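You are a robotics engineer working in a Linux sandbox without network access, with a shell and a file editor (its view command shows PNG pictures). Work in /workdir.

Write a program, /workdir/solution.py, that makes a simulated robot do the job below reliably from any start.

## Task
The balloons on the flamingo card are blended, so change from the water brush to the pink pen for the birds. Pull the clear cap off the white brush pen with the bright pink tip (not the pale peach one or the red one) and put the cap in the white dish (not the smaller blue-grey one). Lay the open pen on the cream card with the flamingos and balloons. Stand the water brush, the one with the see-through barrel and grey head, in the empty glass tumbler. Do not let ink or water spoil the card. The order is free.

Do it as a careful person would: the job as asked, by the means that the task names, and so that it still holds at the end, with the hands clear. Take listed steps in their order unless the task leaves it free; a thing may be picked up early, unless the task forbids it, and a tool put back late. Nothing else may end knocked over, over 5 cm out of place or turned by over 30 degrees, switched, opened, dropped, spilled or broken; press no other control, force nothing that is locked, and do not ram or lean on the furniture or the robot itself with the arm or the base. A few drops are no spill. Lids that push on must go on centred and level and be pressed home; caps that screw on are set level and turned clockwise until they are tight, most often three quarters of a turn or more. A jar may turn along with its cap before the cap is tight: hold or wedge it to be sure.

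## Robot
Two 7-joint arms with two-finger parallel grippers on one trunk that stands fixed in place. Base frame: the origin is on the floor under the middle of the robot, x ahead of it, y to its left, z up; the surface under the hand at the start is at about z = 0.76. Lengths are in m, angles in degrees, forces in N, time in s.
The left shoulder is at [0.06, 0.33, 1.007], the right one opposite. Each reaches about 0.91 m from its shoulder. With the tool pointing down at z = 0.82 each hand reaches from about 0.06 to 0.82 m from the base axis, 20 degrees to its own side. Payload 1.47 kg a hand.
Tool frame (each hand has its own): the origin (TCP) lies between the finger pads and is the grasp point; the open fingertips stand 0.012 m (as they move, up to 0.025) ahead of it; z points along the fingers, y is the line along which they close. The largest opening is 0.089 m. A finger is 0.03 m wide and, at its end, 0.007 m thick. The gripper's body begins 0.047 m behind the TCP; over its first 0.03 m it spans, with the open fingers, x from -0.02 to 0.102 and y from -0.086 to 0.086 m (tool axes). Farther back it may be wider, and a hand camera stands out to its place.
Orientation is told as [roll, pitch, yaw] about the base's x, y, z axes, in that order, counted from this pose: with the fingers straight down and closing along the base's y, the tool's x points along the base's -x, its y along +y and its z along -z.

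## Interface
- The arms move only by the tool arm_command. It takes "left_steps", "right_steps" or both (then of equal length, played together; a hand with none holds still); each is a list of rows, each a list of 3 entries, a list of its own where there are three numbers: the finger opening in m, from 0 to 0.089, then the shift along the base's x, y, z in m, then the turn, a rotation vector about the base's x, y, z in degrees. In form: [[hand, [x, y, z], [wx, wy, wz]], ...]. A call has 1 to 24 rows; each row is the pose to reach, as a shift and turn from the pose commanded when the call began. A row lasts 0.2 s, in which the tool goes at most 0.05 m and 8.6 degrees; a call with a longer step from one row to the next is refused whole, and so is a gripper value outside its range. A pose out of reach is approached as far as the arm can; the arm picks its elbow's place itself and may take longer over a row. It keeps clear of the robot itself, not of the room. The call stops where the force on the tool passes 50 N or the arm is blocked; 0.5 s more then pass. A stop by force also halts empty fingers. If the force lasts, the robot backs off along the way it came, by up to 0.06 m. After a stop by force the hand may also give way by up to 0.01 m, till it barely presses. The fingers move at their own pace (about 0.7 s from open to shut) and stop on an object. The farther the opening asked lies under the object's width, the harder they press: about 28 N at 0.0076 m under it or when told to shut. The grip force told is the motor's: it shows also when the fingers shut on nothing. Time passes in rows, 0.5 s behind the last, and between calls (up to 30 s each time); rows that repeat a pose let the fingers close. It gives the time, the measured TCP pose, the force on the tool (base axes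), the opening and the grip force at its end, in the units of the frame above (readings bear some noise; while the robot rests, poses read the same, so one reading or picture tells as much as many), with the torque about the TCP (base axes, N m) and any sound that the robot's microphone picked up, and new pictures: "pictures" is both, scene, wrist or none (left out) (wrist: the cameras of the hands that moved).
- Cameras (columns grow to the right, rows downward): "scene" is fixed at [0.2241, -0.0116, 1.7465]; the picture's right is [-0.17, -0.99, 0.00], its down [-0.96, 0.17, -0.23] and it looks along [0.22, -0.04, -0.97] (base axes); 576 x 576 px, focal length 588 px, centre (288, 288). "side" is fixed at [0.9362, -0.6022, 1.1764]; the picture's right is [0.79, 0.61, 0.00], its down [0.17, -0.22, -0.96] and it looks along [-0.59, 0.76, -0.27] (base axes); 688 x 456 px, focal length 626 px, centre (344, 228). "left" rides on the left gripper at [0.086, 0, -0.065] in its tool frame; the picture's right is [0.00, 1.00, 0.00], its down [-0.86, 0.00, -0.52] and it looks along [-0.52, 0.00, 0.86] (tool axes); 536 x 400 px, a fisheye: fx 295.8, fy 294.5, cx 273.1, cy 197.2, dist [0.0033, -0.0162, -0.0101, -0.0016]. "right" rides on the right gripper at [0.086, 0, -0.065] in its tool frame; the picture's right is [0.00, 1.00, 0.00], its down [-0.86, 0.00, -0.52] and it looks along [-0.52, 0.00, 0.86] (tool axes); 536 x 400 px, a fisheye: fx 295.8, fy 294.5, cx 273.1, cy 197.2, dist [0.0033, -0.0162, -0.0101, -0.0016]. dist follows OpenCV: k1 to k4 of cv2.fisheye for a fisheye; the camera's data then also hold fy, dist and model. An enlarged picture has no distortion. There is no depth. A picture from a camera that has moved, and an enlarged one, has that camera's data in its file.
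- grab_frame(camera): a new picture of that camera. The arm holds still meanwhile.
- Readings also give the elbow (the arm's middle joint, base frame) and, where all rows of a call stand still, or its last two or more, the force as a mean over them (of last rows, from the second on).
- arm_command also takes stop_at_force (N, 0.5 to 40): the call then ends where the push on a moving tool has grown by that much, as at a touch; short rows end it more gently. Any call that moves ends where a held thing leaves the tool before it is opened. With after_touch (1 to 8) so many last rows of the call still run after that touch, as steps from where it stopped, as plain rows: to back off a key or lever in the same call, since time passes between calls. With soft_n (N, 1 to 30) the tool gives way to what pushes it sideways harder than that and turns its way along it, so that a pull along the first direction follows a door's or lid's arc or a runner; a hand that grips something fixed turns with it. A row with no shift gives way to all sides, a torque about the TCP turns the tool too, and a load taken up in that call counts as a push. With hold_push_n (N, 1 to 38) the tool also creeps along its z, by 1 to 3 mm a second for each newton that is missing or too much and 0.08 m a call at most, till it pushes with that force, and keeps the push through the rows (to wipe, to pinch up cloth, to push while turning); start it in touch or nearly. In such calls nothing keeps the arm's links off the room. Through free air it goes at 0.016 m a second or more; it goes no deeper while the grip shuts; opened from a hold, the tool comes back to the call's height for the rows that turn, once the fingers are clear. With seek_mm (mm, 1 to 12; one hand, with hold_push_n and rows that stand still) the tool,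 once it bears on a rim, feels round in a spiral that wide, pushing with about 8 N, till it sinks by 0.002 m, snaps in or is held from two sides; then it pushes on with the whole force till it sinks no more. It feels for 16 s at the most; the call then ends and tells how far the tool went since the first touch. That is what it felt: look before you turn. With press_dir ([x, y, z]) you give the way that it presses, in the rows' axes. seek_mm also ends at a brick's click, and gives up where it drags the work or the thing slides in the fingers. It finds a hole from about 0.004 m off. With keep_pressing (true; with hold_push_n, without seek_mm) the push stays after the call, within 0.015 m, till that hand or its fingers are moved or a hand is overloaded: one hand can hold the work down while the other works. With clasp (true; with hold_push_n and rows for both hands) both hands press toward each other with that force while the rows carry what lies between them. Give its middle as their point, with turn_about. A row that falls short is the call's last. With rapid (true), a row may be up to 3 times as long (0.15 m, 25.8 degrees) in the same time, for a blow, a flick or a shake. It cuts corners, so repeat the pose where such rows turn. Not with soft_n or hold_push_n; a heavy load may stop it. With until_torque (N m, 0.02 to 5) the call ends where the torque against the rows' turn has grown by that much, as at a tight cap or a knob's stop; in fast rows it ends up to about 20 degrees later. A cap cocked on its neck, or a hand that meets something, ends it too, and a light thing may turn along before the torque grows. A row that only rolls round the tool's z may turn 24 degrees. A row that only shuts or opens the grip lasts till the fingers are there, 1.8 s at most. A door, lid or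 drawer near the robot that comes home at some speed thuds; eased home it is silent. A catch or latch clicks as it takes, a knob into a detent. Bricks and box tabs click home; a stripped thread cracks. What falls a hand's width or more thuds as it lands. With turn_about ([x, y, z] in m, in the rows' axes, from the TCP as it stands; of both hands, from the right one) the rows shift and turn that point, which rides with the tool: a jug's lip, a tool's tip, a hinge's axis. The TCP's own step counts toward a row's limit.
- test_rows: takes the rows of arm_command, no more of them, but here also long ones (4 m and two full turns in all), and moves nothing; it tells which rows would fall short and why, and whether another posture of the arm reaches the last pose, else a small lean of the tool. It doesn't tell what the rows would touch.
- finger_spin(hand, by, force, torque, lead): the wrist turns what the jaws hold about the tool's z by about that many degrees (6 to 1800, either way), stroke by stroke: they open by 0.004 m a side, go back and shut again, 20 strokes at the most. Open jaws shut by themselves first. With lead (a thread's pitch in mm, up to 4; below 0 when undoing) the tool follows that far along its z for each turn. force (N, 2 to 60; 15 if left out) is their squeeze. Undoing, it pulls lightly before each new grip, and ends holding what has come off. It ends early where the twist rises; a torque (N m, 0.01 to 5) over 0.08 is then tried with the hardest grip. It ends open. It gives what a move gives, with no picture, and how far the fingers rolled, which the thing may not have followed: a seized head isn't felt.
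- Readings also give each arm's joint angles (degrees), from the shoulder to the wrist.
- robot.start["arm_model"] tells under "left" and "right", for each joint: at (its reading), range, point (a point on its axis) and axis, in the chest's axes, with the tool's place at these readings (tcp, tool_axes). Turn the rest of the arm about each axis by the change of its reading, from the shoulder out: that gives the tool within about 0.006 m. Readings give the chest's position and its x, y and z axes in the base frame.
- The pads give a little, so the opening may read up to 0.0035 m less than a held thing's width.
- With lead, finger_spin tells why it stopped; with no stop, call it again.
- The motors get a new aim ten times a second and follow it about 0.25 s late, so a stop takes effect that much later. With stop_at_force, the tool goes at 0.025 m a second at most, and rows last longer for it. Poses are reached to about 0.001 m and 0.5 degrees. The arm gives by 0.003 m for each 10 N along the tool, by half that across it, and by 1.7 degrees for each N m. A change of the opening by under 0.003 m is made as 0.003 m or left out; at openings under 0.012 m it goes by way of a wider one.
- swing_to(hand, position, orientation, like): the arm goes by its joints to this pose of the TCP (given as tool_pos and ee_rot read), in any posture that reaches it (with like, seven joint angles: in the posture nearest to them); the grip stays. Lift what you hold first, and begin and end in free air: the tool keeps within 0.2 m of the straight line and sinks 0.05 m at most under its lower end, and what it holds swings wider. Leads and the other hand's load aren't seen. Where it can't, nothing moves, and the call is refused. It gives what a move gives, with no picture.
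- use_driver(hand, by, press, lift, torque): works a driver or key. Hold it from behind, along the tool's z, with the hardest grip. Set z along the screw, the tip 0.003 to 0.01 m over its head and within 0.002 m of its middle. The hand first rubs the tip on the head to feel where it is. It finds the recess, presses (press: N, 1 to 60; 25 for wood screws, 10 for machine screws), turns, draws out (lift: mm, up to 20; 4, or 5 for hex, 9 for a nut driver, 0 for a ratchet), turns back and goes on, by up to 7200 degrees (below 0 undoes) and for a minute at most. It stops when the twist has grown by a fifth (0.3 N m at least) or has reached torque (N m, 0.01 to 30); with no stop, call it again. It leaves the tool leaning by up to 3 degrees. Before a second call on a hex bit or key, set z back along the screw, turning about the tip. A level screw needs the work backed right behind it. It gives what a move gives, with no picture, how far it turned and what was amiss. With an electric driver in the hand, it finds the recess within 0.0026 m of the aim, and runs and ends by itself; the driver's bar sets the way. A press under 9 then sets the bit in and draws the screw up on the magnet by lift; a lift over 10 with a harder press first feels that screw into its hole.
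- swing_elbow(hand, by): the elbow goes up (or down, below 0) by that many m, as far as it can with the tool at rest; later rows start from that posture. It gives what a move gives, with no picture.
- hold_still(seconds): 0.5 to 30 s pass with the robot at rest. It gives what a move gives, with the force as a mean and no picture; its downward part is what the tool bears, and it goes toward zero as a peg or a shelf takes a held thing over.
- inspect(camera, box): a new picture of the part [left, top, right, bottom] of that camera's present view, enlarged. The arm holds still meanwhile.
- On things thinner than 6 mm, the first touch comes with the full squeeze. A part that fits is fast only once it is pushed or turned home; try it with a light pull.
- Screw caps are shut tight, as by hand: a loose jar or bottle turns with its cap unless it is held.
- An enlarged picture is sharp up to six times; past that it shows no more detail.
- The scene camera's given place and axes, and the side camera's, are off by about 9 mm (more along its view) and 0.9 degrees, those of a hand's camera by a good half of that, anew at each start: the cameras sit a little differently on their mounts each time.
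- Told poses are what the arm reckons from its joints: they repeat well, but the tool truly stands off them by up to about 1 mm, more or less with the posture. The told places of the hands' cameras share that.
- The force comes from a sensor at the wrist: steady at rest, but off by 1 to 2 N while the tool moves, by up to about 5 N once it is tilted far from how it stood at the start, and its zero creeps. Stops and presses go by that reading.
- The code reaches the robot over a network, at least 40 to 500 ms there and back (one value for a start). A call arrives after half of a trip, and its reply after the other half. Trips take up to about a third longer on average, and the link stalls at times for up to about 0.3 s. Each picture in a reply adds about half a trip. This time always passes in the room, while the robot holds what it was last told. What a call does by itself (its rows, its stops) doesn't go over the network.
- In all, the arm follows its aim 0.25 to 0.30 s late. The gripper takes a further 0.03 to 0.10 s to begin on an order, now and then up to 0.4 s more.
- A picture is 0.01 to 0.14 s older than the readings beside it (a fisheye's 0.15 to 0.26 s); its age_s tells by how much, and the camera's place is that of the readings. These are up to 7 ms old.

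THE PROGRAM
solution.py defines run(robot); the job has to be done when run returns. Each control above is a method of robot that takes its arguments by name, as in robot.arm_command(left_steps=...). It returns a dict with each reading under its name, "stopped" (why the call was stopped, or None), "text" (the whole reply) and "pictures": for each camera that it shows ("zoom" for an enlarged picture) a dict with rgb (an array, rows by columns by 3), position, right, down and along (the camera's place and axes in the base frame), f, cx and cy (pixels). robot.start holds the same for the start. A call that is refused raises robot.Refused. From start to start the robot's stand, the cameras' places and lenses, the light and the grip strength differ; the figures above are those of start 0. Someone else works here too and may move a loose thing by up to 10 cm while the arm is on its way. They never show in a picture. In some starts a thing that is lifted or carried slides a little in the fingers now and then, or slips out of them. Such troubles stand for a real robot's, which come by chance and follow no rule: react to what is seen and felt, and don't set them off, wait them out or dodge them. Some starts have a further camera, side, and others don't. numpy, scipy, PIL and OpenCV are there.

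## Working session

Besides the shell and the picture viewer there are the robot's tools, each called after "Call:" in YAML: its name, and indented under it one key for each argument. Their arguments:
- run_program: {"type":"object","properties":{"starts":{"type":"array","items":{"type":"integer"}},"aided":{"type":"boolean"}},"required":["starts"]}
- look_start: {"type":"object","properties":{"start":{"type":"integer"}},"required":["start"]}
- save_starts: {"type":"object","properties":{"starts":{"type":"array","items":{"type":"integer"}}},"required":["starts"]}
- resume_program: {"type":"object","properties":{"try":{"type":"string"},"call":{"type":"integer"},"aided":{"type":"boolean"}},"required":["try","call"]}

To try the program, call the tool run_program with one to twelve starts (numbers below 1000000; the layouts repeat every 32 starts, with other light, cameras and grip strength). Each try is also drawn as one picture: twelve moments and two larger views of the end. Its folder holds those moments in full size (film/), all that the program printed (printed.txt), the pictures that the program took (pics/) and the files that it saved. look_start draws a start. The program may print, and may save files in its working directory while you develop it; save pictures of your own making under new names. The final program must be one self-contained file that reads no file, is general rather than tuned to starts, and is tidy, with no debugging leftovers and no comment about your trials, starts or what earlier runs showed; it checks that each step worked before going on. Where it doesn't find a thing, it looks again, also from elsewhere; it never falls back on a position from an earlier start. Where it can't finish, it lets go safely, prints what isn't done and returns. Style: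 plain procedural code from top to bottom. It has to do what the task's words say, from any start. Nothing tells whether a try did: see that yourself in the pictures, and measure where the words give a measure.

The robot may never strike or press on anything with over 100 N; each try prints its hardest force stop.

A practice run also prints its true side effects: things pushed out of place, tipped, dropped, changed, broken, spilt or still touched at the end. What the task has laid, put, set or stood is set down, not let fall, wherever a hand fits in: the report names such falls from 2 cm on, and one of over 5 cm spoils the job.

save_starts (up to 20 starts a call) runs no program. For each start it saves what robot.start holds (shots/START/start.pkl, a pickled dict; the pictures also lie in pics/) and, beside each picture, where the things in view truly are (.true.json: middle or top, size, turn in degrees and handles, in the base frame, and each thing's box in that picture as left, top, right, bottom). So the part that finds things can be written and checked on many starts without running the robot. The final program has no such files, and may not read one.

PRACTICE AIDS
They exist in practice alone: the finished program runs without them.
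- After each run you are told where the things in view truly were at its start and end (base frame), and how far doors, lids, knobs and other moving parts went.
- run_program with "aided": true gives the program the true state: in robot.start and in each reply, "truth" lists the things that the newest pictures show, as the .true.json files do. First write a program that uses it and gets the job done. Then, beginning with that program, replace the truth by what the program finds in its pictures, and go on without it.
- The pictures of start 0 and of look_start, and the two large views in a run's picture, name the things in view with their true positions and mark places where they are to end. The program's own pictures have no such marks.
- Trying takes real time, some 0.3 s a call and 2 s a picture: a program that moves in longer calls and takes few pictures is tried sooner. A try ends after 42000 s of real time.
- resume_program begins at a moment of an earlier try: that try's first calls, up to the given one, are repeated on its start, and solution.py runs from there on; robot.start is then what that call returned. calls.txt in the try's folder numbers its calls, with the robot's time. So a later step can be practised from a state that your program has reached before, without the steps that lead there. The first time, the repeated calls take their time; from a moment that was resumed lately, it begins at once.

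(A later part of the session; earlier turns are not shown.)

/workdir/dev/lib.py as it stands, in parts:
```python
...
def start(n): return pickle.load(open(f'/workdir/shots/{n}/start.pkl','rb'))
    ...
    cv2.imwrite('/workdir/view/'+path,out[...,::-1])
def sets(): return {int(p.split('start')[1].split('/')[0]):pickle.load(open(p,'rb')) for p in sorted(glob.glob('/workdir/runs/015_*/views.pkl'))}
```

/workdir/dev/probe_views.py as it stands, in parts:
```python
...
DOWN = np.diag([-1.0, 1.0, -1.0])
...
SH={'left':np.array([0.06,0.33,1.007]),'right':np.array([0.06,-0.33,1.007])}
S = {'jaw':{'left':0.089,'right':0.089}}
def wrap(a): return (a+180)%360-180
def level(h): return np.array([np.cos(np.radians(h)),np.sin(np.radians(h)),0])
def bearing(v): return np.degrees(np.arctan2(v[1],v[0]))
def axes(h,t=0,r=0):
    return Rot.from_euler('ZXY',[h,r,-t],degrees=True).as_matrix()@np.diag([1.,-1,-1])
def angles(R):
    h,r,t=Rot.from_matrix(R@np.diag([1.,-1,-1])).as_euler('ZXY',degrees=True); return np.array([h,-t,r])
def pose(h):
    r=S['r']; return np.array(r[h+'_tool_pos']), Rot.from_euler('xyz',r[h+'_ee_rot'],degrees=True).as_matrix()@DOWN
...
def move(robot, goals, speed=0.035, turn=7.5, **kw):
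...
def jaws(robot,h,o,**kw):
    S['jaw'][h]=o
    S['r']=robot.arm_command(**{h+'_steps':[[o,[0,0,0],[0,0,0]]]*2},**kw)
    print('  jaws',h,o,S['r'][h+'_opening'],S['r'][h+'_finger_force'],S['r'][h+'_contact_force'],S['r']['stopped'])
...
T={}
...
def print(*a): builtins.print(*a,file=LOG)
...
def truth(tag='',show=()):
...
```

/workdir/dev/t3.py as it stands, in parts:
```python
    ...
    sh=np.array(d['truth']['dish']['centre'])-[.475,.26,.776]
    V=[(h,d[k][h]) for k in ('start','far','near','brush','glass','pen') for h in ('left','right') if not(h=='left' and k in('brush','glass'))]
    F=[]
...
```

```bash
cd /workdir && cp dev/base2.py dev/probe_views.py && cat >> dev/probe_views.py <<'E'
SG={'left':1,'right':-1}
def swing(robot,h,p,R):
    b=bearing(np.array(p)-SH[h]); like=[-SG[h]*b,15,0,100,0,70,SG[h]*wrap(angles(R)[0]-b)]
    try: S['r']=robot.swing_to(hand=h,position=list(map(float,p)),orientation=Rot.from_matrix(R@DOWN).as_euler('xyz',degrees=True).tolist(),like=list(map(float,like)))
    except robot.Refused as e: print('REFUSED',e); move(robot,{h:(p,R)})
    print('  swing',S['r']['t'],h,np.round((pose(h)[0]-p)*1000,1),np.round(S['r'][h+'_joint angles']))
def run(robot):
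    S['r']=robot.start; truth()
    drop=int(robot.start['pictures']['left']['rgb'].sum())%2
    D={'start':robot.start['pictures'],'drop':drop}
    def snap(k,hands=('left','right')):
        S['r']=robot.arm_command(**{h+'_steps':[[S['jaw'][h],[0,0,0],[0,0,0]]] for h in hands},pictures='wrist')
        D[k]=dict(S['r']['pictures']); truth(k)
        D[k+'_p']={h:pose(h) for h in SH}; D[k+'_o']={h:S['r'][h+'_opening'] for h in SH}
        D[k+'_t']={j:T.get(j+'_') for j in ('pen','cap','brush','head','glass','dish','card')}
        pickle.dump(D,open('views.pkl','wb'))
    def survey(tag):
        S['jaw']={'left':0.089,'right':0.089}
        for h in SH: swing(robot,h,[0.58,0.17*SG[h],1.08],axes(-165*SG[h],0))
        move(robot,{h:(None,None) for h in SH}); snap('far'+tag)
        move(robot,{h:([0.43,0.19*SG[h],1.04],axes(-165*SG[h],8)) for h in SH}); snap('near'+tag)
    survey(''); D['truth']=D['near_t']
    S['jaw']['right']=0.05
    b=T['brush'].copy(); R=axes(bearing(b-SH['right'])+145,-20)
    move(robot,{'right':([b[0],b[1],0.96],R)}); snap('brush')
    move(robot,{'right':(np.array([b[0],b[1],0.868])-R@[0,0,0.012],R)},speed=0.02); snap('atbrush',['right'])
    jaws(robot,'right',0.0)
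    move(robot,{'right':(pose('right')[0]+[0,0,0.105],R)},speed=0.02)
    t=T['glass']; R=axes(bearing(t-SH['right'])+145,-20); g=np.array([t[0],t[1],0.973])-R@[0,0,0.012]
    if drop:
        d=g-pose('right')[0]; S['jaw']['right']=0.05
        S['r']=robot.arm_command(right_steps=[[0.05 if k>1 else 0,(d*k/8).tolist(),[k,0,0]] for k in range(1,6)])
    else:
        move(robot,{'right':(g,R)},speed=0.02); snap('glass')
        move(robot,{'right':(g-[0,0,0.08],R)},speed=0.02)
        move(robot,{'right':(g-[0,0,0.102],R)},speed=0.002,stop_at_force=3)
        jaws(robot,'right',0.03)
        move(robot,{'right':(g,R)},speed=0.02); snap('inglass')
    move(robot,{'right':(pose('right')[0]+[0,0,0.06],None)})
    swing(robot,'right',[0.47,-0.2,1.04],axes(25,0))
    S['jaw']={'left':0.04,'right':0.035}
    a=T['cap']-T['pen']; h=bearing(a); a=level(h); g=T['pen']-0.015*a; R=axes(h,20)
    move(robot,{'left':([g[0],g[1],0.86],R)}); snap('pen',['left'])
    move(robot,{'left':([g[0],g[1],0.80],R)},speed=0.02); snap('atpen',['left'])
    move(robot,{'left':([g[0],g[1],0.7905],R)},speed=0.005)
    jaws(robot,'left',0.0)
    move(robot,{'left':([g[0],g[1],0.82],R)},speed=0.01)
    W=np.array([T['dish'][0]-0.02,T['dish'][1]-0.15,0.82]); H=-155
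    move(robot,{'left':(W,axes(H,20,30))},speed=0.02); snap('work',['left'])
    a=level(H); c=T['pen']+0.056*a
    R=axes(H+180,25,30); off=np.array([-0.002,0,0.008]); back=axes(H+180,0,30)[:,2]
    move(robot,{'right':(c-R@off-0.2*back+0.06*a,axes(25,10,30))})
    move(robot,{'right':(c-R@off-0.12*back+0.05*a,R)})
    move(robot,{'right':(c-R@off-0.04*back,R)}); snap('cap')
    move(robot,{'right':(c-R@off,R)},speed=0.01); snap('atcap',['right'])
    jaws(robot,'right',0.0); jaws(robot,'left',0.022)
    move(robot,{'left':(pose('left')[0]+axes(H,0,30)[:,2]*0.014,None)},speed=0.004); jaws(robot,'left',0.0)
    out=[drop,S['r']['right_finger_force']]
    for d in (0.015,0.005,0.015):
        r=S['r']=robot.arm_command(right_steps=[[0,(a*d*k/6).tolist(),[0,0,0]] for k in range(1,7)],left_steps=[[0,(-a*d*k/6).tolist(),[0,0,0]] for k in range(1,7)])
        out+=[r.get('heard'),round(-float(np.dot(r['right_contact_force'],a)),1)]
    snap('pulled')
    move(robot,{'left':(W+[0.12,0,0],axes(H+10,20))},speed=0.02)
    move(robot,{'left':(W+[0.14,0,0],axes(-40,20))})
    if drop: jaws(robot,'left',0.04)
    else:
        cc=np.array(T['card_']['own_corners']); h=bearing(cc[3]-cc[0]); R=axes(h,20); g=T['card']-0.015*level(h)
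        move(robot,{'left':([g[0],g[1],0.82],R)},speed=0.02); snap('card',['left'])
        move(robot,{'left':([g[0],g[1],0.7965],R)},speed=0.004,stop_at_force=2)
        jaws(robot,'left',0.016)
        move(robot,{'left':([g[0],g[1],0.87],R)},speed=0.01); snap('oncard',['left'])
    move(robot,{'left':([0.55,0.25,1.0],axes(0,0))})
    move(robot,{'left':([0.45,0.58,1.02],axes(20,0))})
    d=T['dish']; R=axes(bearing(d-SH['right']),25)
    move(robot,{'right':(W,R)},speed=0.02)
    if drop: jaws(robot,'right',0.04)
    else:
        move(robot,{'right':(W+[0,0,0.02],R)},speed=0.02)
        move(robot,{'right':([d[0],d[1],0.84],R)},speed=0.02); snap('dish',['right'])
        move(robot,{'right':([d[0],d[1],0.785],R)},speed=0.003,stop_at_force=3)
        jaws(robot,'right',0.02)
        move(robot,{'right':([d[0],d[1],0.88],R)},speed=0.02); snap('indish',['right'])
    move(robot,{'right':([0.45,0.05,1.04],axes(40,0))})
    swing(robot,'right',[0.5,-0.2,1.08],axes(165,0))
    survey('2')
    if drop:
        S['jaw']={'left':0.04,'right':0.04}
        for k,h in (('cap','left'),('pen','left'),('brush','right')):
            p0,R0=pose(h); p=T[k]
            move(robot,{h:([p[0],p[1],1.0],R0)}); move(robot,{h:([p[0],p[1],0.89],R0)}); snap('lost'+k,[h])
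            move(robot,{h:([p[0],p[1],1.0],R0)}); move(robot,{h:(p0,R0)})
    builtins.print(out)
E
cp dev/probe_views.py solution.py
```

```text
(no output)
```

Call:
run_program:
  starts: [32,33,34,35,36,37,38,39,40,41,1,6]
  aided: true

```text
start 32: the program ran to its end; ended at 120 s after 70 calls; force stops 0; side effects: none; picture: runs/016_start32/film.png
truly, at the start (base frame, m): foxglove brush pen middle [0.384, 0.094, 0.765], turned -90.0 degrees; flamingo card middle [0.719, 0.052, 0.765], its own corners [[0.657, 0.085, 0.765], [0.668, 0.003, 0.765], [0.78, 0.019, 0.765], [0.769, 0.1, 0.765]], 100% lying open; water brush middle [0.615, -0.055, 0.813], turned -90.0 degrees; tumbler middle [0.475, -0.14, 0.806], turned -90.0 degrees; pen cap middle [0.33, 0.105, 0.766], turned -90.0 degrees; bead dish middle [0.475, 0.26, 0.776], turned -90.0 degrees; brush head middle [0.615, -0.055, 0.881], turned -90.0 degrees; pen cap middle [0.636, 0.196, 0.771], turned -105.0 degrees; pen cap middle [0.646, 0.15, 0.771], turned -103.0 degrees
truly, at the end (base frame, m): foxglove brush pen middle [0.722, 0.053, 0.77], turned 177.0 degrees; flamingo card middle [0.719, 0.052, 0.765], its own corners [[0.657, 0.085, 0.765], [0.668, 0.003, 0.765], [0.781, 0.019, 0.765], [0.769, 0.1, 0.765]], 100% lying open; water brush middle [0.475, -0.14, 0.82], turned -92.0 degrees; tumbler middle [0.475, -0.14, 0.806], turned -90.0 degrees; brush head middle [0.475, -0.14, 0.888], turned -92.0 degrees; bead dish middle [0.475, 0.26, 0.776], turned -90.0 degrees; pen cap middle [0.477, 0.265, 0.772], turned 146.0 degrees; blank white card middle [0.617, -0.216, 0.765], its own corners [[0.575, -0.272, 0.765], [0.657, -0.273, 0.765], [0.659, -0.16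, 0.765], [0.577, -0.159, 0.765]], 100% lying open; pen cap middle [0.636, 0.196, 0.771], turned -105.0 degrees; pen cap middle [0.646, 0.15, 0.771], turned -103.0 degrees; pen cap middle [0.653, 0.204, 0.771], turned 72.0 degrees; blue card middle [0.635, 0.335, 0.76], its own corners [[0.576, 0.372, 0.76], [0.581, 0.29, 0.76], [0.694, 0.298, 0.76], [0.689, 0.38, 0.76]], 100% lying open; harbour brush pen middle [0.689, 0.18, 0.77], turned -105.0 degrees; sponge middle [0.63, -0.375, 0.776]; melon brush pen middle [0.699, 0.136, 0.77], turned -103.0 degrees; lagoon brush pen middle [0.706, 0.187, 0.77], turned 72.0 degrees
[0, 27.8, 'pop', 1.1, None, 1.1, None, 1.3]

start 33: the program ran to its end; ended at 142 s after 68 calls; force stops 0; side effects: water brush/cap was dropped, not set down; picture: runs/016_start33/film.png
truly, at the start (base frame, m): foxglove brush pen middle [0.434, 0.044, 0.765], turned -90.0 degrees; flamingo card middle [0.769, 0.002, 0.765], its own corners [[0.707, 0.035, 0.765], [0.718, -0.047, 0.765], [0.83, -0.031, 0.765], [0.819, 0.05, 0.765]], 100% lying open; water brush middle [0.665, -0.105, 0.813], turned -90.0 degrees; tumbler middle [0.525, -0.19, 0.806], turned -90.0 degrees; pen cap middle [0.38, 0.055, 0.766], turned -90.0 degrees; brush head middle [0.665, -0.105, 0.881], turned -90.0 degrees; blank white card middle [0.667, -0.266, 0.765], its own corners [[0.625, -0.322, 0.765], [0.707, -0.323, 0.765], [0.709, -0.21, 0.765], [0.627, -0.209, 0.765]], 100% lying open; bead dish middle [0.525, 0.21, 0.776], turned -90.0 degrees; sponge middle [0.68, -0.425, 0.776]
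truly, at the end (base frame, m): foxglove brush pen middle [0.664, 0.062, 0.77], turned 51.0 degrees; flamingo card middle [0.769, 0.002, 0.765], its own corners [[0.707, 0.035, 0.765], [0.718, -0.047, 0.765], [0.83, -0.031, 0.765], [0.819, 0.05, 0.765]], 100% lying open; water brush middle [0.637, -0.117, 0.813], turned -93.0 degrees; tumbler middle [0.525, -0.19, 0.806], turned -90.0 degrees; brush head middle [0.637, -0.117, 0.881], turned -93.0 degrees; bead dish middle [0.525, 0.21, 0.776], turned -90.0 degrees; pen cap middle [0.523, 0.078, 0.765], turned -47.0 degrees; blank white card middle [0.667, -0.266, 0.765], its own corners [[0.625, -0.322, 0.765], [0.707, -0.323, 0.765], [0.709, -0.21, 0.765], [0.627, -0.209, 0.765]], 100% lying open; pen cap middle [0.686, 0.146, 0.771], turned -105.0 degrees; pen cap middle [0.703, 0.154, 0.771], turned 72.0 degrees; pen cap middle [0.696, 0.1, 0.771], turned -103.0 degrees; blue card middle [0.685, 0.285, 0.76], its own corners [[0.626, 0.322, 0.76], [0.631, 0.24, 0.76], [0.744, 0.248, 0.76], [0.739, 0.33, 0.76]], 100% lying open; harbour brush pen middle [0.739, 0.13, 0.77], turned -105.0 degrees; gift box lid middle [0.685, 0.43, 0.788], turned -94.0 degrees; lagoon brush pen middle [0.756, 0.137, 0.77], turned 72.0 degrees; sponge middle [0.68, -0.425, 0.776]
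[1, 28.3, 'pop', -0.0, None, 0.0, None, -0.0]

start 34: the program ran to its end; ended at 115 s after 70 calls; force stops 0; side effects: none; picture: runs/016_start34/film.png
truly, at the start (base frame, m): foxglove brush pen middle [0.384, 0.044, 0.765], turned -90.0 degrees; flamingo card middle [0.719, 0.002, 0.765], its own corners [[0.657, 0.035, 0.765], [0.668, -0.047, 0.765], [0.78, -0.031, 0.765], [0.769, 0.05, 0.765]], 100% lying open; water brush middle [0.615, -0.105, 0.813], turned -90.0 degrees; tumbler middle [0.475, -0.19, 0.806], turned -90.0 degrees; brush head middle [0.615, -0.105, 0.881], turned -90.0 degrees; pen cap middle [0.33, 0.055, 0.766], turned -90.0 degrees; bead dish middle [0.475, 0.21, 0.776], turned -90.0 degrees
truly, at the end (base frame, m): foxglove brush pen middle [0.72, 0.002, 0.77], turned -179.0 degrees; flamingo card middle [0.719, 0.002, 0.765], its own corners [[0.657, 0.035, 0.765], [0.668, -0.046, 0.765], [0.781, -0.031, 0.765], [0.769, 0.05, 0.765]], 100% lying open; water brush middle [0.476, -0.189, 0.82], turned -94.0 degrees; tumbler middle [0.475, -0.19, 0.806], turned -90.0 degrees; brush head middle [0.476, -0.189, 0.888], turned -94.0 degrees; bead dish middle [0.475, 0.21, 0.776], turned -90.0 degrees; pen cap middle [0.479, 0.214, 0.772], turned 143.0 degrees; blank white card middle [0.617, -0.266, 0.765], its own corners [[0.575, -0.322, 0.765], [0.657, -0.323, 0.765], [0.659, -0.21, 0.765], [0.577, -0.209, 0.765]], 100% lying open; pen cap middle [0.636, 0.146, 0.771], turned -105.0 degrees; pen cap middle [0.653, 0.154, 0.771], turned 72.0 degrees; pen cap middle [0.646, 0.1, 0.771], turned -103.0 degrees; blue card middle [0.635, 0.285, 0.76], its own corners [[0.576, 0.322, 0.76], [0.581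, 0.24, 0.76], [0.694, 0.248, 0.76], [0.689, 0.33, 0.76]], 100% lying open; harbour brush pen middle [0.689, 0.13, 0.77], turned -105.0 degrees; lagoon brush pen middle [0.706, 0.137, 0.77], turned 72.0 degrees; melon brush pen middle [0.699, 0.086, 0.77], turned -103.0 degrees; gift box lid middle [0.635, 0.43, 0.788], turned -94.0 degrees
[0, 22.8, 'pop', 0.5, None, 0.5, None, 0.3]

start 35: the program ran to its end; ended at 123 s after 70 calls; force stops 0; side effects: none; picture: runs/016_start35/film.png
truly, at the start (base frame, m): foxglove brush pen middle [0.434, 0.144, 0.765], turned -90.0 degrees; flamingo card middle [0.769, 0.102, 0.765], its own corners [[0.707, 0.135, 0.765], [0.718, 0.054, 0.765], [0.83, 0.069, 0.765], [0.819, 0.15, 0.765]], 100% lying open; water brush middle [0.665, -0.005, 0.813], turned -90.0 degrees; tumbler middle [0.525, -0.09, 0.806], turned -90.0 degrees; pen cap middle [0.38, 0.155, 0.766], turned -90.0 degrees; brush head middle [0.665, -0.005, 0.881], turned -90.0 degrees; blank white card middle [0.667, -0.166, 0.765], its own corners [[0.625, -0.222, 0.765], [0.707, -0.223, 0.765], [0.709, -0.11, 0.765], [0.627, -0.109, 0.765]], 100% lying open; bead dish middle [0.525, 0.31, 0.776], turned -90.0 degrees; sponge middle [0.68, -0.325, 0.776]
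truly, at the end (base frame, m): foxglove brush pen middle [0.77, 0.102, 0.77], turned -155.0 degrees; flamingo card middle [0.769, 0.102, 0.765], its own corners [[0.707, 0.135, 0.765], [0.719, 0.054, 0.765], [0.831, 0.069, 0.765], [0.819, 0.15, 0.765]], 100% lying open; water brush middle [0.525, -0.09, 0.82], turned -91.0 degrees; tumbler middle [0.525, -0.09, 0.806], turned -90.0 degrees; brush head middle [0.525, -0.09, 0.888], turned -91.0 degrees; bead dish middle [0.525, 0.31, 0.776], turned -90.0 degrees; pen cap middle [0.528, 0.314, 0.772], turned 145.0 degrees; blank white card middle [0.667, -0.166, 0.765], its own corners [[0.625, -0.222, 0.765], [0.707, -0.223, 0.765], [0.709, -0.11, 0.765], [0.627, -0.109, 0.765]], 100% lying open; pen cap middle [0.686, 0.246, 0.771], turned -105.0 degrees; pen cap middle [0.696, 0.2, 0.771], turned -103.0 degrees; sponge middle [0.68, -0.325, 0.776]; pen cap middle [0.703, 0.254, 0.771], turned 72.0 degrees; harbour brush pen middle [0.738, 0.23, 0.77], turned -105.0 degrees; melon brush pen middle [0.749, 0.186, 0.77], turned -103.0 degrees; blue card middle [0.685, 0.385, 0.76], its own corners [[0.626, 0.422, 0.76], [0.631, 0.34, 0.76], [0.744, 0.348, 0.76], [0.739, 0.43, 0.76]], 100% lying open; lagoon brush pen middle [0.756, 0.238, 0.77], turned 72.0 degrees
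[0, 27.7, 'pop', -0.6, None, -0.6, None, -0.6]

start 36: the program ran to its end; ended at 137 s after 70 calls; force stops 0; side effects: none; picture: runs/016_start36/film.png
truly, at the start (base frame, m): foxglove brush pen middle [0.434, 0.094, 0.765], turned -90.0 degrees; flamingo card middle [0.769, 0.052, 0.765], its own corners [[0.707, 0.085, 0.765], [0.718, 0.003, 0.765], [0.83, 0.019, 0.765], [0.819, 0.1, 0.765]], 100% lying open; water brush middle [0.665, -0.055, 0.813], turned -90.0 degrees; tumbler middle [0.525, -0.14, 0.806], turned -90.0 degrees; pen cap middle [0.38, 0.105, 0.766], turned -90.0 degrees; bead dish middle [0.525, 0.26, 0.776], turned -90.0 degrees; brush head middle [0.665, -0.055, 0.881], turned -90.0 degrees; pen cap middle [0.686, 0.196, 0.771], turned -105.0 degrees; pen cap middle [0.696, 0.15, 0.771], turned -103.0 degrees; pen cap middle [0.703, 0.204, 0.771], turned 72.0 degrees; blue card middle [0.685, 0.335, 0.76], its own corners [[0.626, 0.372, 0.76], [0.631, 0.29, 0.76], [0.744, 0.298, 0.76], [0.739, 0.38, 0.76]], 100% lying open; harbour brush pen middle [0.739, 0.18, 0.77], turned -105.0 degrees; melon brush pen middle [0.749, 0.136, 0.77], turned -103.0 degrees
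truly, at the end (base frame, m): foxglove brush pen middle [0.77, 0.052, 0.77], turned 180.0 degrees; flamingo card middle [0.769, 0.052, 0.765], its own corners [[0.707, 0.085, 0.765], [0.719, 0.003, 0.765], [0.831, 0.019, 0.765], [0.819, 0.1, 0.765]], 100% lying open; water brush middle [0.525, -0.14, 0.82], turned -92.0 degrees; tumbler middle [0.525, -0.14, 0.806], turned -90.0 degrees; brush head middle [0.525, -0.14, 0.888], turned -92.0 degrees; bead dish middle [0.525, 0.26, 0.776], turned -90.0 degrees; pen cap middle [0.529, 0.264, 0.772], turned 143.0 degrees; blank white card middle [0.667, -0.216, 0.765], its own corners [[0.625, -0.272, 0.765], [0.707, -0.273, 0.765], [0.709, -0.16, 0.765], [0.627, -0.159, 0.765]], 100% lying open; pen cap middle [0.686, 0.196, 0.771], turned -105.0 degrees; pen cap middle [0.696, 0.15, 0.771], turned -103.0 degrees; pen cap middle [0.703, 0.204, 0.771], turned 72.0 degrees; blue card middle [0.685, 0.335, 0.76], its own corners [[0.626, 0.372, 0.76], [0.631, 0.29, 0.76], [0.744, 0.298, 0.76], [0.739, 0.38, 0.76]], 100% lying open; sponge middle [0.68, -0.375, 0.776]; harbour brush pen middle [0.739, 0.18, 0.77], turned -105.0 degrees; melon brush pen middle [0.749, 0.136, 0.77], turned -103.0 degrees; lagoon brush pen middle [0.756, 0.187, 0.77], turned 72.0 degrees
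[0, 25.1, 'pop', -0.2, None, -0.2, None, -0.0]

start 37: the program ran to its end; ended at 126 s after 68 calls; force stops 0; side effects: water brush/cap was dropped, not set down; picture: runs/016_start37/film.png
truly, at the start (base frame, m): foxglove brush pen middle [0.384, 0.094, 0.765], turned -90.0 degrees; flamingo card middle [0.719, 0.052, 0.765], its own corners [[0.657, 0.085, 0.765], [0.668, 0.003, 0.765], [0.78, 0.019, 0.765], [0.769, 0.1, 0.765]], 100% lying open; water brush middle [0.615, -0.055, 0.813], turned -90.0 degrees; tumbler middle [0.475, -0.14, 0.806], turned -90.0 degrees; pen cap middle [0.33, 0.105, 0.766], turned -90.0 degrees; brush head middle [0.615, -0.055, 0.881], turned -90.0 degrees; bead dish middle [0.475, 0.26, 0.776], turned -90.0 degrees
truly, at the end (base frame, m): foxglove brush pen middle [0.616, 0.11, 0.77], turned 50.0 degrees; flamingo card middle [0.719, 0.052, 0.765], its own corners [[0.657, 0.085, 0.765], [0.668, 0.003, 0.765], [0.78, 0.019, 0.765], [0.769, 0.1, 0.765]], 100% lying open; water brush middle [0.591, -0.069, 0.813], turned -76.0 degrees; tumbler middle [0.475, -0.14, 0.806], turned -90.0 degrees; brush head middle [0.591, -0.069, 0.881], turned -76.0 degrees; bead dish middle [0.475, 0.26, 0.776], turned -90.0 degrees; pen cap middle [0.481, 0.116, 0.765], turned -53.0 degrees; blank white card middle [0.617, -0.216, 0.765], its own corners [[0.575, -0.272, 0.765], [0.657, -0.273, 0.765], [0.659, -0.16, 0.765], [0.577, -0.159, 0.765]], 100% lying open; pen cap middle [0.636, 0.196, 0.771], turned -105.0 degrees; pen cap middle [0.646, 0.15, 0.771], turned -103.0 degrees; pen cap middle [0.653, 0.204, 0.771], turned 72.0 degrees; blue card middle [0.635, 0.335, 0.76], its own corners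 [[0.576, 0.372, 0.76], [0.581, 0.29, 0.76], [0.694, 0.298, 0.76], [0.689, 0.38, 0.76]], 100% lying open; harbour brush pen middle [0.689, 0.18, 0.77], turned -105.0 degrees; sponge middle [0.63, -0.375, 0.776]; melon brush pen middle [0.699, 0.136, 0.77], turned -103.0 degrees; lagoon brush pen middle [0.706, 0.187, 0.77], turned 72.0 degrees
[1, 24.0, 'pop', 0.7, None, 0.7, None, 0.8]

start 38: the program ran to its end; ended at 124 s after 70 calls; force stops 0; side effects: none; picture: runs/016_start38/film.png
truly, at the start (base frame, m): foxglove brush pen middle [0.434, 0.044, 0.765], turned -90.0 degrees; flamingo card middle [0.769, 0.002, 0.765], its own corners [[0.707, 0.035, 0.765], [0.718, -0.047, 0.765], [0.83, -0.031, 0.765], [0.819, 0.05, 0.765]], 100% lying open; water brush middle [0.665, -0.105, 0.813], turned -90.0 degrees; tumbler middle [0.525, -0.19, 0.806], turned -90.0 degrees; pen cap middle [0.38, 0.055, 0.766], turned -90.0 degrees; bead dish middle [0.525, 0.21, 0.776], turned -90.0 degrees; brush head middle [0.665, -0.105, 0.881], turned -90.0 degrees
truly, at the end (base frame, m): foxglove brush pen middle [0.773, 0.002, 0.77], turned 172.0 degrees; flamingo card middle [0.769, 0.002, 0.765], its own corners [[0.707, 0.035, 0.765], [0.718, -0.046, 0.765], [0.831, -0.031, 0.765], [0.819, 0.05, 0.765]], 100% lying open; water brush middle [0.525, -0.189, 0.82], turned -93.0 degrees; tumbler middle [0.525, -0.19, 0.806], turned -90.0 degrees; brush head middle [0.525, -0.189, 0.888], turned -93.0 degrees; bead dish middle [0.525, 0.21, 0.776], turned -90.0 degrees; pen cap middle [0.528, 0.213, 0.772], turned 141.0 degrees; blank white card middle [0.667, -0.266, 0.765], its own corners [[0.625, -0.322, 0.765], [0.707, -0.323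, 0.765], [0.709, -0.21, 0.765], [0.627, -0.209, 0.765]], 100% lying open; pen cap middle [0.686, 0.146, 0.771], turned -105.0 degrees; pen cap middle [0.703, 0.154, 0.771], turned 72.0 degrees; pen cap middle [0.696, 0.1, 0.771], turned -103.0 degrees; blue card middle [0.685, 0.285, 0.76], its own corners [[0.626, 0.322, 0.76], [0.631, 0.24, 0.76], [0.744, 0.248, 0.76], [0.739, 0.33, 0.76]], 100% lying open; harbour brush pen middle [0.739, 0.13, 0.77], turned -105.0 degrees; gift box lid middle [0.685, 0.43, 0.788], turned -94.0 degrees; lagoon brush pen middle [0.756, 0.137, 0.77], turned 72.0 degrees; sponge middle [0.68, -0.425, 0.776]
[0, 21.2, 'pop', 0.4, None, 0.7, None, 0.4]

start 39: the program ran to its end; ended at 118 s after 70 calls; force stops 0; side effects: none; picture: runs/016_start39/film.png
truly, at the start (base frame, m): foxglove brush pen middle [0.384, 0.044, 0.765], turned -90.0 degrees; flamingo card middle [0.719, 0.002, 0.765], its own corners [[0.657, 0.035, 0.765], [0.668, -0.047, 0.765], [0.78, -0.031, 0.765], [0.769, 0.05, 0.765]], 100% lying open; water brush middle [0.615, -0.105, 0.813], turned -90.0 degrees; tumbler middle [0.475, -0.19, 0.806], turned -90.0 degrees; pen cap middle [0.33, 0.055, 0.766], turned -90.0 degrees; brush head middle [0.615, -0.105, 0.881], turned -90.0 degrees; bead dish middle [0.475, 0.21, 0.776], turned -90.0 degrees
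truly, at the end (base frame, m): foxglove brush pen middle [0.72, 0.004, 0.77], turned 168.0 degrees; flamingo card middle [0.719, 0.002, 0.765], its own corners [[0.657, 0.035, 0.765], [0.668, -0.047, 0.765], [0.781, -0.031, 0.765], [0.769, 0.05, 0.765]], 100% lying open; water brush middle [0.475, -0.19, 0.82], turned -93.0 degrees; tumbler middle [0.475, -0.19, 0.806], turned -90.0 degrees; brush head middle [0.475, -0.19, 0.888], turned -93.0 degrees; bead dish middle [0.475, 0.21, 0.776], turned -90.0 degrees; pen cap middle [0.479, 0.214, 0.772], turned 143.0 degrees; pen cap middle [0.636, 0.146, 0.771], turned -105.0 degrees; blank white card middle [0.617, -0.266, 0.765], its own corners [[0.575, -0.322, 0.765], [0.657, -0.323, 0.765], [0.659, -0.21, 0.765], [0.577, -0.209, 0.765]], 100% lying open; pen cap middle [0.653, 0.154, 0.771], turned 72.0 degrees; pen cap middle [0.646, 0.1, 0.771], turned -103.0 degrees; blue card middle [0.635, 0.285, 0.76], its own corners [[0.576, 0.322, 0.76], [0.581, 0.24, 0.76], [0.694, 0.248, 0.76], [0.689, 0.33, 0.76]], 100% lying open; harbour brush pen middle [0.689, 0.13, 0.77], turned -105.0 degrees; lagoon brush pen middle [0.706, 0.137, 0.77], turned 72.0 degrees; melon brush pen middle [0.699, 0.086, 0.77], turned -103.0 degrees; gift box lid middle [0.635, 0.43, 0.788], turned -94.0 degrees
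[0, 28.1, 'pop', 0.1, None, -0.0, None, 0.5]

start 40: the program ran to its end; ended at 119 s after 68 calls; force stops 0; side effects: water brush/cap was dropped, not set down; picture: runs/016_start40/film.png
truly, at the start (base frame, m): foxglove brush pen middle [0.434, 0.144, 0.765], turned -90.0 degrees; flamingo card middle [0.769, 0.102, 0.765], its own corners [[0.707, 0.135, 0.765], [0.718, 0.053, 0.765], [0.83, 0.069, 0.765], [0.819, 0.15, 0.765]], 100% lying open; water brush middle [0.665, -0.005, 0.813], turned -90.0 degrees; tumbler middle [0.525, -0.09, 0.806], turned -90.0 degrees; pen cap middle [0.38, 0.155, 0.766], turned -90.0 degrees; brush head middle [0.665, -0.005, 0.881], turned -90.0 degrees; bead dish middle [0.525, 0.31, 0.776], turned -90.0 degrees
truly, at the end (base frame, m): foxglove brush pen middle [0.658, 0.15, 0.77], turned 158.0 degrees; flamingo card middle [0.769, 0.102, 0.765], its own corners [[0.707, 0.135, 0.765], [0.718, 0.053, 0.765], [0.83, 0.069, 0.765], [0.819, 0.15, 0.765]], 100% lying open; water brush middle [0.641, -0.022, 0.813], turned -70.0 degrees; tumbler middle [0.525, -0.09, 0.806], turned -90.0 degrees; pen cap middle [0.475, 0.196, 0.765], turned 156.0 degrees; bead dish middle [0.525, 0.31, 0.776], turned -90.0 degrees; brush head middle [0.641, -0.022, 0.881], turned -70.0 degrees; blank white card middle [0.667, -0.166, 0.765], its own corners [[0.625, -0.222, 0.765], [0.707, -0.223, 0.765], [0.709, -0.11, 0.765], [0.627, -0.109, 0.765]], 100% lying open; pen cap middle [0.686, 0.246, 0.771], turned -105.0 degrees; pen cap middle [0.696, 0.2, 0.771], turned -103.0 degrees; sponge middle [0.68, -0.325, 0.776]; pen cap middle [0.703, 0.254, 0.771], turned 72.0 degrees; harbour brush pen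 middle [0.739, 0.23, 0.77], turned -105.0 degrees; melon brush pen middle [0.749, 0.186, 0.77], turned -103.0 degrees; blue card middle [0.685, 0.385, 0.76], its own corners [[0.626, 0.422, 0.76], [0.631, 0.34, 0.76], [0.744, 0.348, 0.76], [0.739, 0.43, 0.76]], 100% lying open; lagoon brush pen middle [0.756, 0.237, 0.77], turned 72.0 degrees
[1, 24.6, 'pop', -0.1, None, -0.4, None, -0.1]

start 41: the program ran to its end; ended at 119 s after 70 calls; force stops 0; side effects: none; picture: runs/016_start41/film.png
truly, at the start (base frame, m): foxglove brush pen middle [0.434, 0.094, 0.765], turned -90.0 degrees; flamingo card middle [0.769, 0.052, 0.765], its own corners [[0.707, 0.085, 0.765], [0.718, 0.003, 0.765], [0.83, 0.019, 0.765], [0.819, 0.1, 0.765]], 100% lying open; water brush middle [0.665, -0.055, 0.813], turned -90.0 degrees; tumbler middle [0.525, -0.14, 0.806], turned -90.0 degrees; brush head middle [0.665, -0.055, 0.881], turned -90.0 degrees; blank white card middle [0.667, -0.216, 0.765], its own corners [[0.625, -0.272, 0.765], [0.707, -0.273, 0.765], [0.709, -0.16, 0.765], [0.627, -0.159, 0.765]], 100% lying open; pen cap middle [0.38, 0.105, 0.766], turned -90.0 degrees; sponge middle [0.68, -0.375, 0.776]; bead dish middle [0.525, 0.26, 0.776], turned -90.0 degrees
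truly, at the end (base frame, m): foxglove brush pen middle [0.77, 0.052, 0.77], turned -161.0 degrees; flamingo card middle [0.769, 0.052, 0.765], its own corners [[0.707, 0.085, 0.765], [0.718, 0.003, 0.765], [0.831, 0.019, 0.765], [0.819, 0.1, 0.765]], 100% lying open; water brush middle [0.525, -0.14, 0.82], turned -93.0 degrees; tumbler middle [0.525, -0.14, 0.806], turned -90.0 degrees; brush head middle [0.525, -0.14, 0.888], turned -93.0 degrees; bead dish middle [0.525, 0.26, 0.776], turned -90.0 degrees; pen cap middle [0.528, 0.264, 0.772], turned 143.0 degrees; blank white card middle [0.667, -0.216, 0.765], its own corners [[0.625, -0.272, 0.765], [0.707, -0.273, 0.765], [0.709, -0.16, 0.765], [0.627, -0.159, 0.765]], 100% lying open; pen cap middle [0.686, 0.196, 0.771], turned -105.0 degrees; pen cap middle [0.696, 0.15, 0.771], turned -103.0 degrees; pen cap middle [0.703, 0.204, 0.771], turned 72.0 degrees; blue card middle [0.685, 0.335, 0.76], its own corners [[0.626, 0.372, 0.76], [0.631, 0.29, 0.76], [0.744, 0.298, 0.76], [0.739, 0.38, 0.76]], 100% lying open; sponge middle [0.68, -0.375, 0.776]; harbour brush pen middle [0.739, 0.18, 0.77], turned -105.0 degrees; melon brush pen middle [0.749, 0.136, 0.77], turned -103.0 degrees; lagoon brush pen middle [0.756, 0.187, 0.77], turned 72.0 degrees
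[0, 27.9, 'pop', -0.4, None, -0.4, None, -0.5]

start 1: the program ran to its end; ended at 128 s after 70 calls; force stops 0; side effects: none; picture: runs/016_start1/film.png
truly, at the start (base frame, m): foxglove brush pen middle [0.434, 0.044, 0.765], turned -90.0 degrees; flamingo card middle [0.769, 0.002, 0.765], its own corners [[0.707, 0.035, 0.765], [0.718, -0.047, 0.765], [0.83, -0.031, 0.765], [0.819, 0.05, 0.765]], 100% lying open; water brush middle [0.665, -0.105, 0.813], turned -90.0 degrees; tumbler middle [0.525, -0.19, 0.806], turned -90.0 degrees; brush head middle [0.665, -0.105, 0.881], turned -90.0 degrees; pen cap middle [0.38, 0.055, 0.766], turned -90.0 degrees; bead dish middle [0.525, 0.21, 0.776], turned -90.0 degrees; blank white card middle [0.667, -0.266, 0.765], its own corners [[0.625, -0.322, 0.765], [0.707, -0.323, 0.765], [0.709, -0.21, 0.765], [0.627, -0.209, 0.765]], 100% lying open
truly, at the end (base frame, m): foxglove brush pen middle [0.768, 0.003, 0.77], turned -178.0 degrees; flamingo card middle [0.769, 0.002, 0.765], its own corners [[0.707, 0.035, 0.765], [0.718, -0.047, 0.765], [0.831, -0.031, 0.765], [0.819, 0.05, 0.765]], 100% lying open; water brush middle [0.525, -0.19, 0.82], turned -93.0 degrees; tumbler middle [0.525, -0.19, 0.806], turned -90.0 degrees; brush head middle [0.525, -0.19, 0.888], turned -93.0 degrees; bead dish middle [0.525, 0.21, 0.776], turned -90.0 degrees; pen cap middle [0.527, 0.213, 0.772], turned 139.0 degrees; blank white card middle [0.667, -0.266, 0.765], its own corners [[0.625, -0.322, 0.765], [0.707, -0.323, 0.765], [0.709, -0.21, 0.765], [0.627, -0.209, 0.765]], 100% lying open; pen cap middle [0.686, 0.146, 0.771], turned -105.0 degrees; pen cap middle [0.703, 0.154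, 0.771], turned 72.0 degrees; pen cap middle [0.696, 0.1, 0.771], turned -103.0 degrees; blue card middle [0.685, 0.285, 0.76], its own corners [[0.626, 0.322, 0.76], [0.631, 0.24, 0.76], [0.744, 0.248, 0.76], [0.739, 0.33, 0.76]], 100% lying open; harbour brush pen middle [0.739, 0.13, 0.77], turned -105.0 degrees; gift box lid middle [0.685, 0.43, 0.788], turned -94.0 degrees; sponge middle [0.68, -0.425, 0.776]; lagoon brush pen middle [0.756, 0.137, 0.77], turned 72.0 degrees
[0, 27.1, 'pop', 0.7, None, 0.7, None, 0.9]

start 6: the program ran to its end; ended at 139 s after 70 calls; force stops 0; side effects: none; picture: runs/016_start6/film.png
truly, at the start (base frame, m): foxglove brush pen middle [0.434, 0.044, 0.765], turned -90.0 degrees; flamingo card middle [0.769, 0.002, 0.765], its own corners [[0.707, 0.035, 0.765], [0.718, -0.047, 0.765], [0.83, -0.031, 0.765], [0.819, 0.05, 0.765]], 100% lying open; water brush middle [0.665, -0.105, 0.813], turned -90.0 degrees; tumbler middle [0.525, -0.19, 0.806], turned -90.0 degrees; brush head middle [0.665, -0.105, 0.881], turned -90.0 degrees; blank white card middle [0.667, -0.266, 0.765], its own corners [[0.625, -0.322, 0.765], [0.707, -0.323, 0.765], [0.709, -0.21, 0.765], [0.627, -0.209, 0.765]], 100% lying open; pen cap middle [0.38, 0.055, 0.766], turned -90.0 degrees; bead dish middle [0.525, 0.21, 0.776], turned -90.0 degrees; sponge middle [0.68, -0.425, 0.776]
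truly, at the end (base frame, m): foxglove brush pen middle [0.772, 0.002, 0.77], turned -163.0 degrees; flamingo card middle [0.769, 0.002, 0.765], its own corners [[0.707, 0.035, 0.765], [0.718, -0.047, 0.765], [0.831, -0.031, 0.765], [0.819, 0.05, 0.765]], 100% lying open; water brush middle [0.525, -0.19, 0.82], turned -93.0 degrees; tumbler middle [0.525, -0.19, 0.806], turned -90.0 degrees; brush head middle [0.525, -0.19, 0.888], turned -93.0 degrees; bead dish middle [0.525, 0.21, 0.776], turned -90.0 degrees; pen cap middle [0.528, 0.214, 0.772], turned 141.0 degrees; blank white card middle [0.667, -0.266, 0.765], its own corners [[0.625, -0.322, 0.765], [0.707, -0.323, 0.765], [0.709, -0.21, 0.765], [0.627, -0.209, 0.765]], 100% lying open; pen cap middle [0.686, 0.146, 0.771], turned -105.0 degrees; pen cap middle [0.703, 0.154, 0.771], turned 72.0 degrees; pen cap middle [0.696, 0.1, 0.771], turned -103.0 degrees; blue card middle [0.685, 0.285, 0.76], its own corners [[0.626, 0.322, 0.76], [0.631, 0.24, 0.76], [0.744, 0.248, 0.76], [0.739, 0.33, 0.76]], 100% lying open; harbour brush pen middle [0.739, 0.13, 0.77], turned -105.0 degrees; gift box lid middle [0.685, 0.43, 0.788], turned -94.0 degrees; sponge middle [0.68, -0.425, 0.776]; lagoon brush pen middle [0.756, 0.137, 0.77], turned 72.0 degrees
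[0, 28.2, 'pop', -0.1, None, 0.4, None, 0.0]
```

```bash
cd /workdir && cd dev && sed -i 's#runs/015_#runs/016_#' lib.py && sed -i "s/for k in ('start','far','near','brush','glass','pen') for h in ('left','right') if not(h=='left' and k in('brush','glass'))\]/for k in ('far','near','brush','pen','dish','oncard','cap','lostpen') if k in d for h in d[k] if not(h=='left' and k in('brush','glass'))]/" t3.py && time python3 t3.py && grep -v '^ *\[\]\|\[\]$' ../runs/016_start39/log.txt | sed 's/ F .* o / /; s/err//' | cut -c1-130
```

```text
1 left [-3.6  1.   9.6] [-0.41  0.06  0.18] [198. 255. 419. 257.] 2762 0.58
1 right [ 0.3  0.3 15.6] [-0.04  0.1  -0.15] [130. 266. 356. 257.] 2762 0.58
32 left [ 2.6  6.  -1.5] [-0.06  0.07  0.61] [198. 223. 392. 242.] 2524 0.56
32 right [2.2 0.  4.9] [ 0.38  0.02 -0.78] [136. 261. 356. 231.] 2524 0.56
33 left [-0.   2.5 -2.1] [-0.17 -0.24 -0.18] [198. 253. 399. 247.] 2260 0.63
33 right [ 3.6 -0.9  2.6] [0.81 0.17 0.09] [138. 266. 356. 259.] 2260 0.63
34 left [2.1 2.1 4.6] [ 0.43 -0.09 -0.  ] [140. 256. 401. 260.] 2542 0.53
34 right [2.2 6.1 4.3] [-0.08  0.29  0.48] [136. 243. 375. 214.] 2542 0.53
35 left [ 3.3  0.7 -4.9] [ 0.21 -0.63  0.76] [198. 257. 392. 255.] 2542 0.62
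35 right [ 3.   2.6 -5.2] [0.54 0.22 0.09] [147. 250. 357. 253.] 2542 0.62
36 left [ 1.8 -6.4 -4.4] [-0.12  0.18  0.21] [198. 260. 388. 273.] 2714 0.6
36 right [3.9 4.1 9.4] [ 0.2  -0.17  0.28] [128. 252. 367. 251.] 2714 0.6
37 left [-3.4 -1.9 -4.2] [0.15 0.47 0.19] [160. 263. 398. 262.] 3134 0.48
37 right [-4.3  2.8  4.9] [-0.55  0.04  0.15] [149. 248. 407. 237.] 3134 0.48
38 left [ 1.   1.  -1.5] [0.12 0.13 0.24] [171. 251. 395. 257.] 1876 0.67
38 right [-1.4  4.1 -3.9] [-0.8   0.48  0.51] [153. 243. 373. 240.] 1876 0.67
39 left [1.1 4.8 0.4] [-0.14 -0.08  0.06] [198. 224. 398. 246.] 2244 0.6
39 right [3.5 0.8 2.3] [-0.12 -0.47  0.4 ] [142. 256. 362. 228.] 2244 0.6
40 left [ -1.4   3.1 -15.8] [-0.06 -0.23  0.06] [198. 252. 392. 242.] 2462 0.57
40 right [0.3 1.8 1.7] [-0.26  0.24 -0.22] [141. 251. 361. 260.] 2462 0.57
41 left [-0.1  0.6  3.3] [-0.64 -0.26 -0.77] [198. 253. 402. 259.] 2278 0.63
41 right [-1.3 -0.8 -1.5] [0.58 0.05 0.51] [155. 261. 368. 252.] 2278 0.63
6 left [ -0.4   6.9 -11.6] [-0.21  0.18  0.37] [193. 248. 389. 235.] 2460 0.6
6 right [ 1.   1.  -6.7] [-0.29 -0.19  0.6 ] [154. 252. 356. 251.] 2460 0.6
  swing 1.8 left [ 0.3 -0.3  0.2] [   3.   14.   16.   81.   -4.   85. -146.]
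  swing 4.0 right [-0.1 -0.1 -0.4] [   3.   14.   17.   82.   -4.   85. -145.]
  t 4.9 left  [-0.2  0.2  0.1] [-164.8   -0.1    0.1] 0.0887 0.1 [   4.   14.   16.   82.   -4.   85. -145.]
  t 4.9 right  [0.5 0.  0.8] [164.8  -0.1  -0.2] 0.0887 0.0 [   3.   14.   17.   82.   -4.   85. -145.]
  t 7.6 left  [-0.6  0.4 -0.3] [-165.     8.     0.1] 0.0887 0.1 [   2.  -11.   15.  115.    7.   82. -150.]
  t 7.6 right  [-0.5 -0.2 -0.8] [164.9   8.    0.3] 0.0887 0.1 [   1.  -11.   16.  115.    7.   82. -150.]
  t 10.6 right  [0.9 0.  0.1] [167.5 -20.1   0. ] 0.05 0.0 [   8.   15.   19.  105.  -24.   47. -127.]
  t 13.3 right  [0.1 0.4 0.3] [167.1 -20.    0.1] 0.05 0.0 [  10.   21.   17.  111.  -31.   37. -120.]
  jaws right 0.0 0.0145 27.8 [0.2, -0.1, -0.2] None
  t 17.5 right  [-0.4 -0.1  0.5] [167.1 -19.9   0.1] 0.0145 27.1 [   8.   13.   20.  103.  -22.   51. -128.]
  t 20.0 right  [ 0.3  0.1 -0.6] [163.6 -20.1  -0.2] 0.0145 27.7 [   6.  -19.   16.  138.  -10.   45. -134.]
MOVED glass brush [ 0.615 -0.105  0.813] [0.476, -0.19, 0.917] -93.0
  t 22.4 right  [-0.3 -0.1  0.2] [163.6 -20.2  -0.1] 0.0145 28.4 [   4.  -11.   18.  145.  -18.   31. -127.]
   EXTRA ["stopped in row 12 (right hand): the force on the tool changed by as much as was asked; the commanded pose now lies on t
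  t 25.6 right  [0.6 0.  4.2] [163.6 -20.    0.1] 0.0145 28.0 [   3.   -9.   19.  146.  -21.   28. -124.]
  jaws right 0.03 0.0304 0.0 [-0.1, 0.3, -0.1] None
  t 28.5 right  [-0.7  0.4 -0.2] [163.6 -20.    0.1] 0.0304 0.1 [   8.  -19.   15.  138.  -11.   45. -134.]
MOVED inglass brush [ 0.476 -0.19   0.917] [0.475, -0.19, 0.82] -93.0
  t 30.5 right  [0.2 0.5 0.1] [163.6 -20.    0.1] 0.0304 0.1 [   9.  -21.   14.  130.   -9.   55. -137.]
  swing 33.9 right [ 0.   0.1 -0.2] [ 15.  -9.   3. 115.   1.  75.  -8.]
  t 36.7 left  [0.5 0.9 0.7] [168.3  19.9  -0.2] 0.0396 0.2 [  14.   18.   25.  113.    1.   69. -154.]
  t 39.7 left  [ 0.7 -0.5 -0.1] [168.3  20.   -0.2] 0.0396 0.1 [  15.   25.   24.  115.   -1.   60. -153.]
  t 41.7 left  [-0.4 -0.5 -0.2] [168.8  19.9  -0.2] 0.0396 0.0 [  15.   26.   24.  116.   -2.   59. -152.]
  jaws left 0.0 0.01 27.9 [-0.2, -0.1, 0.0] None
  t 44.4 left  [-0.4 -0.2  0.2] [168.3  20.    0.3] 0.01 27.5 [  14.   22.   25.  115.   -0.   63. -154.]
  t 46.5 left  [-0.1  0.1 -0.2] [-155.   20.   30.] 0.01 28.3 [ -13.   17.   37.  132.   45.   36. -176.]
MOVED work pen [0.384 0.044 0.765] [0.446, 0.042, 0.798] 113.0
  t 49.0 right  [-0.  -0.6  0.1] [24.7  9.8 29.7] 0.0352 0.0 [ 25. -21.  -4. 142.  35.  56. -20.]
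  t 50.3 right  [ 0.1  0.4 -0.3] [25.1 25.  30. ] 0.0352 0.0 [ 37. -18.   0. 156.  65.  23. -38.]
  t 51.6 right  [0.1 0.4 0.4] [25.2 25.  30. ] 0.0352 0.0 [ 42.   4.   1. 142.  92.  17. -62.]
  t 54.3 right  [0.2 0.1 0.8] [24.7 25.1 30.1] 0.0352 0.1 [ 44.  11.   2. 138. 107.  16. -75.]
  jaws right 0.0 0.0124 28.4 [0.1, 0.6, 0.5] None
  jaws left 0.022 0.0216 0.0 [-0.3, -0.3, 0.0] None
  t 59.4 left  [0.3 0.  0.2] [-155.    20.1   29.9] 0.0216 0.2 [ -12.   20.   37.  131.   45.   34. -176.]
  jaws left 0.0 0.01 28.0 [-0.1, 0.3, 0.1] None
MOVED pulled pen [0.446 0.043 0.798] [0.478, 0.057, 0.798] 117.0
  t 68.9 left  [-0.2  0.4 -0.6] [-145.    20.1    0. ] 0.01 28.1 [  10.   40.   16.   86.    8.   66. -126.]
  t 72.5 left  [0.5 0.  0.4] [-39.8  20.   -0.1] 0.01 27.3 [ 32.  26.  -6. 116.  20.  20. -30.]
  t 74.6 left  [-0.4 -0.5  1.1] [ 7.5 20.1  0.3] 0.01 28.2 [ 51.  54. -31.  74.  17.  42.  31.]
MOVED card pen [0.478 0.057 0.798] [0.719, 0.002, 0.808] 84.0
  t 77.4 left  [0.1 0.4 0.4] [ 7.9 19.6  0.1] 0.01 28.0 [ 50.  56. -30.  74.  17.  40.  31.]
  jaws left 0.016 0.0156 0.0 [-0.3, -0.1, -0.2] None
  t 80.9 left  [-0.4  0.2  0.6] [ 7.4 20.3 -0.2] 0.0156 0.0 [ 51.  49. -32.  74.  15.  46.  31.]
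MOVED oncard pen [0.719 0.002 0.808] [0.72, 0.004, 0.77] 168.0
  t 84.8 left  [ 0.   0.  -0.2] [-0.   0.1 -0.1] 0.0156 0.1 [ 48.   5. -40. 107.   4.  69.   7.]
  t 87.5 left  [0.1 0.  0.2] [20.  -0.1  0. ] 0.0156 0.0 [ 32.  -6. -62. 111.  -6.  72.  -8.]
  t 89.4 right  [-0.5 -0.5 -0.1] [52.9 24.9 -0.1] 0.0124 28.3 [ 58.  19. -11. 129.  36.   9. -38.]
  t 90.4 right  [-0.1 -0.8  0.3] [52.3 25.   0.5] 0.0124 28.2 [ 60.  16. -14. 129.  32.  12. -34.]
  t 92.8 right  [0.1 0.5 0.1] [52.6 25.2 -0.1] 0.0124 27.9 [ 70.  37. -19.  99.  25.  22. -17.]
   EXTRA ["stopped in row 18 (right hand): the force on the tool changed by as much as was asked; the commanded pose now lies on t
  t 98.0 right  [ 0.7  0.4 10.7] [52.6 25.2 -0.1] 0.0124 28.1 [ 67.  41. -15.  99.  27.  17. -19.]
  jaws right 0.02 0.0201 0.2 [-0.5, -0.3, 0.4] None
  t 100.9 right  [-0.5 -0.4 -0.5] [52.6 24.7  0.1] 0.0201 0.2 [ 70.  33. -20.  98.  22.  27. -14.]
  t 104.1 right  [0.9 0.2 0.1] [40.1  0.1 -0.2] 0.0201 0.0 [ 70.  15. -30.  88.   7.  79.  -1.]
  swing 107.8 right [ 0.2 -0.5  0.7] [  31.   -4.  -14.  103.   -1.   81. -148.]
  swing 111.3 left [0.5 0.4 0.2] [   3.   14.   17.   81.   -4.   86. -145.]
  swing 112.8 right [ 0.4 -0.6 -0.3] [   3.   14.   17.   81.   -4.   85. -145.]
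  t 114.2 left  [ 0.   0.1 -0.1] [-165.     0.2   -0.1] 0.0884 0.2 [   3.   14.   17.   81.   -4.   86. -145.]
  t 114.2 right  [-0.4  0.5  0.4] [164.8  -0.    0.1] 0.0887 0.0 [   3.   14.   17.   81.   -4.   85. -145.]
  t 117.0 left  [-0.4 -0.1 -0.6] [-165.1    7.9    0. ] 0.0884 0.1 [   1.  -11.   16.  115.    7.   82. -150.]
  t 117.0 right  [-0.3  0.3 -0.3] [165.1   8.    0. ] 0.0887 0.0 [   1.  -11.   15.  115.    7.   82. -150.]
real	1m10.487s
user	1m32.066s
sys	0m2.751s
```

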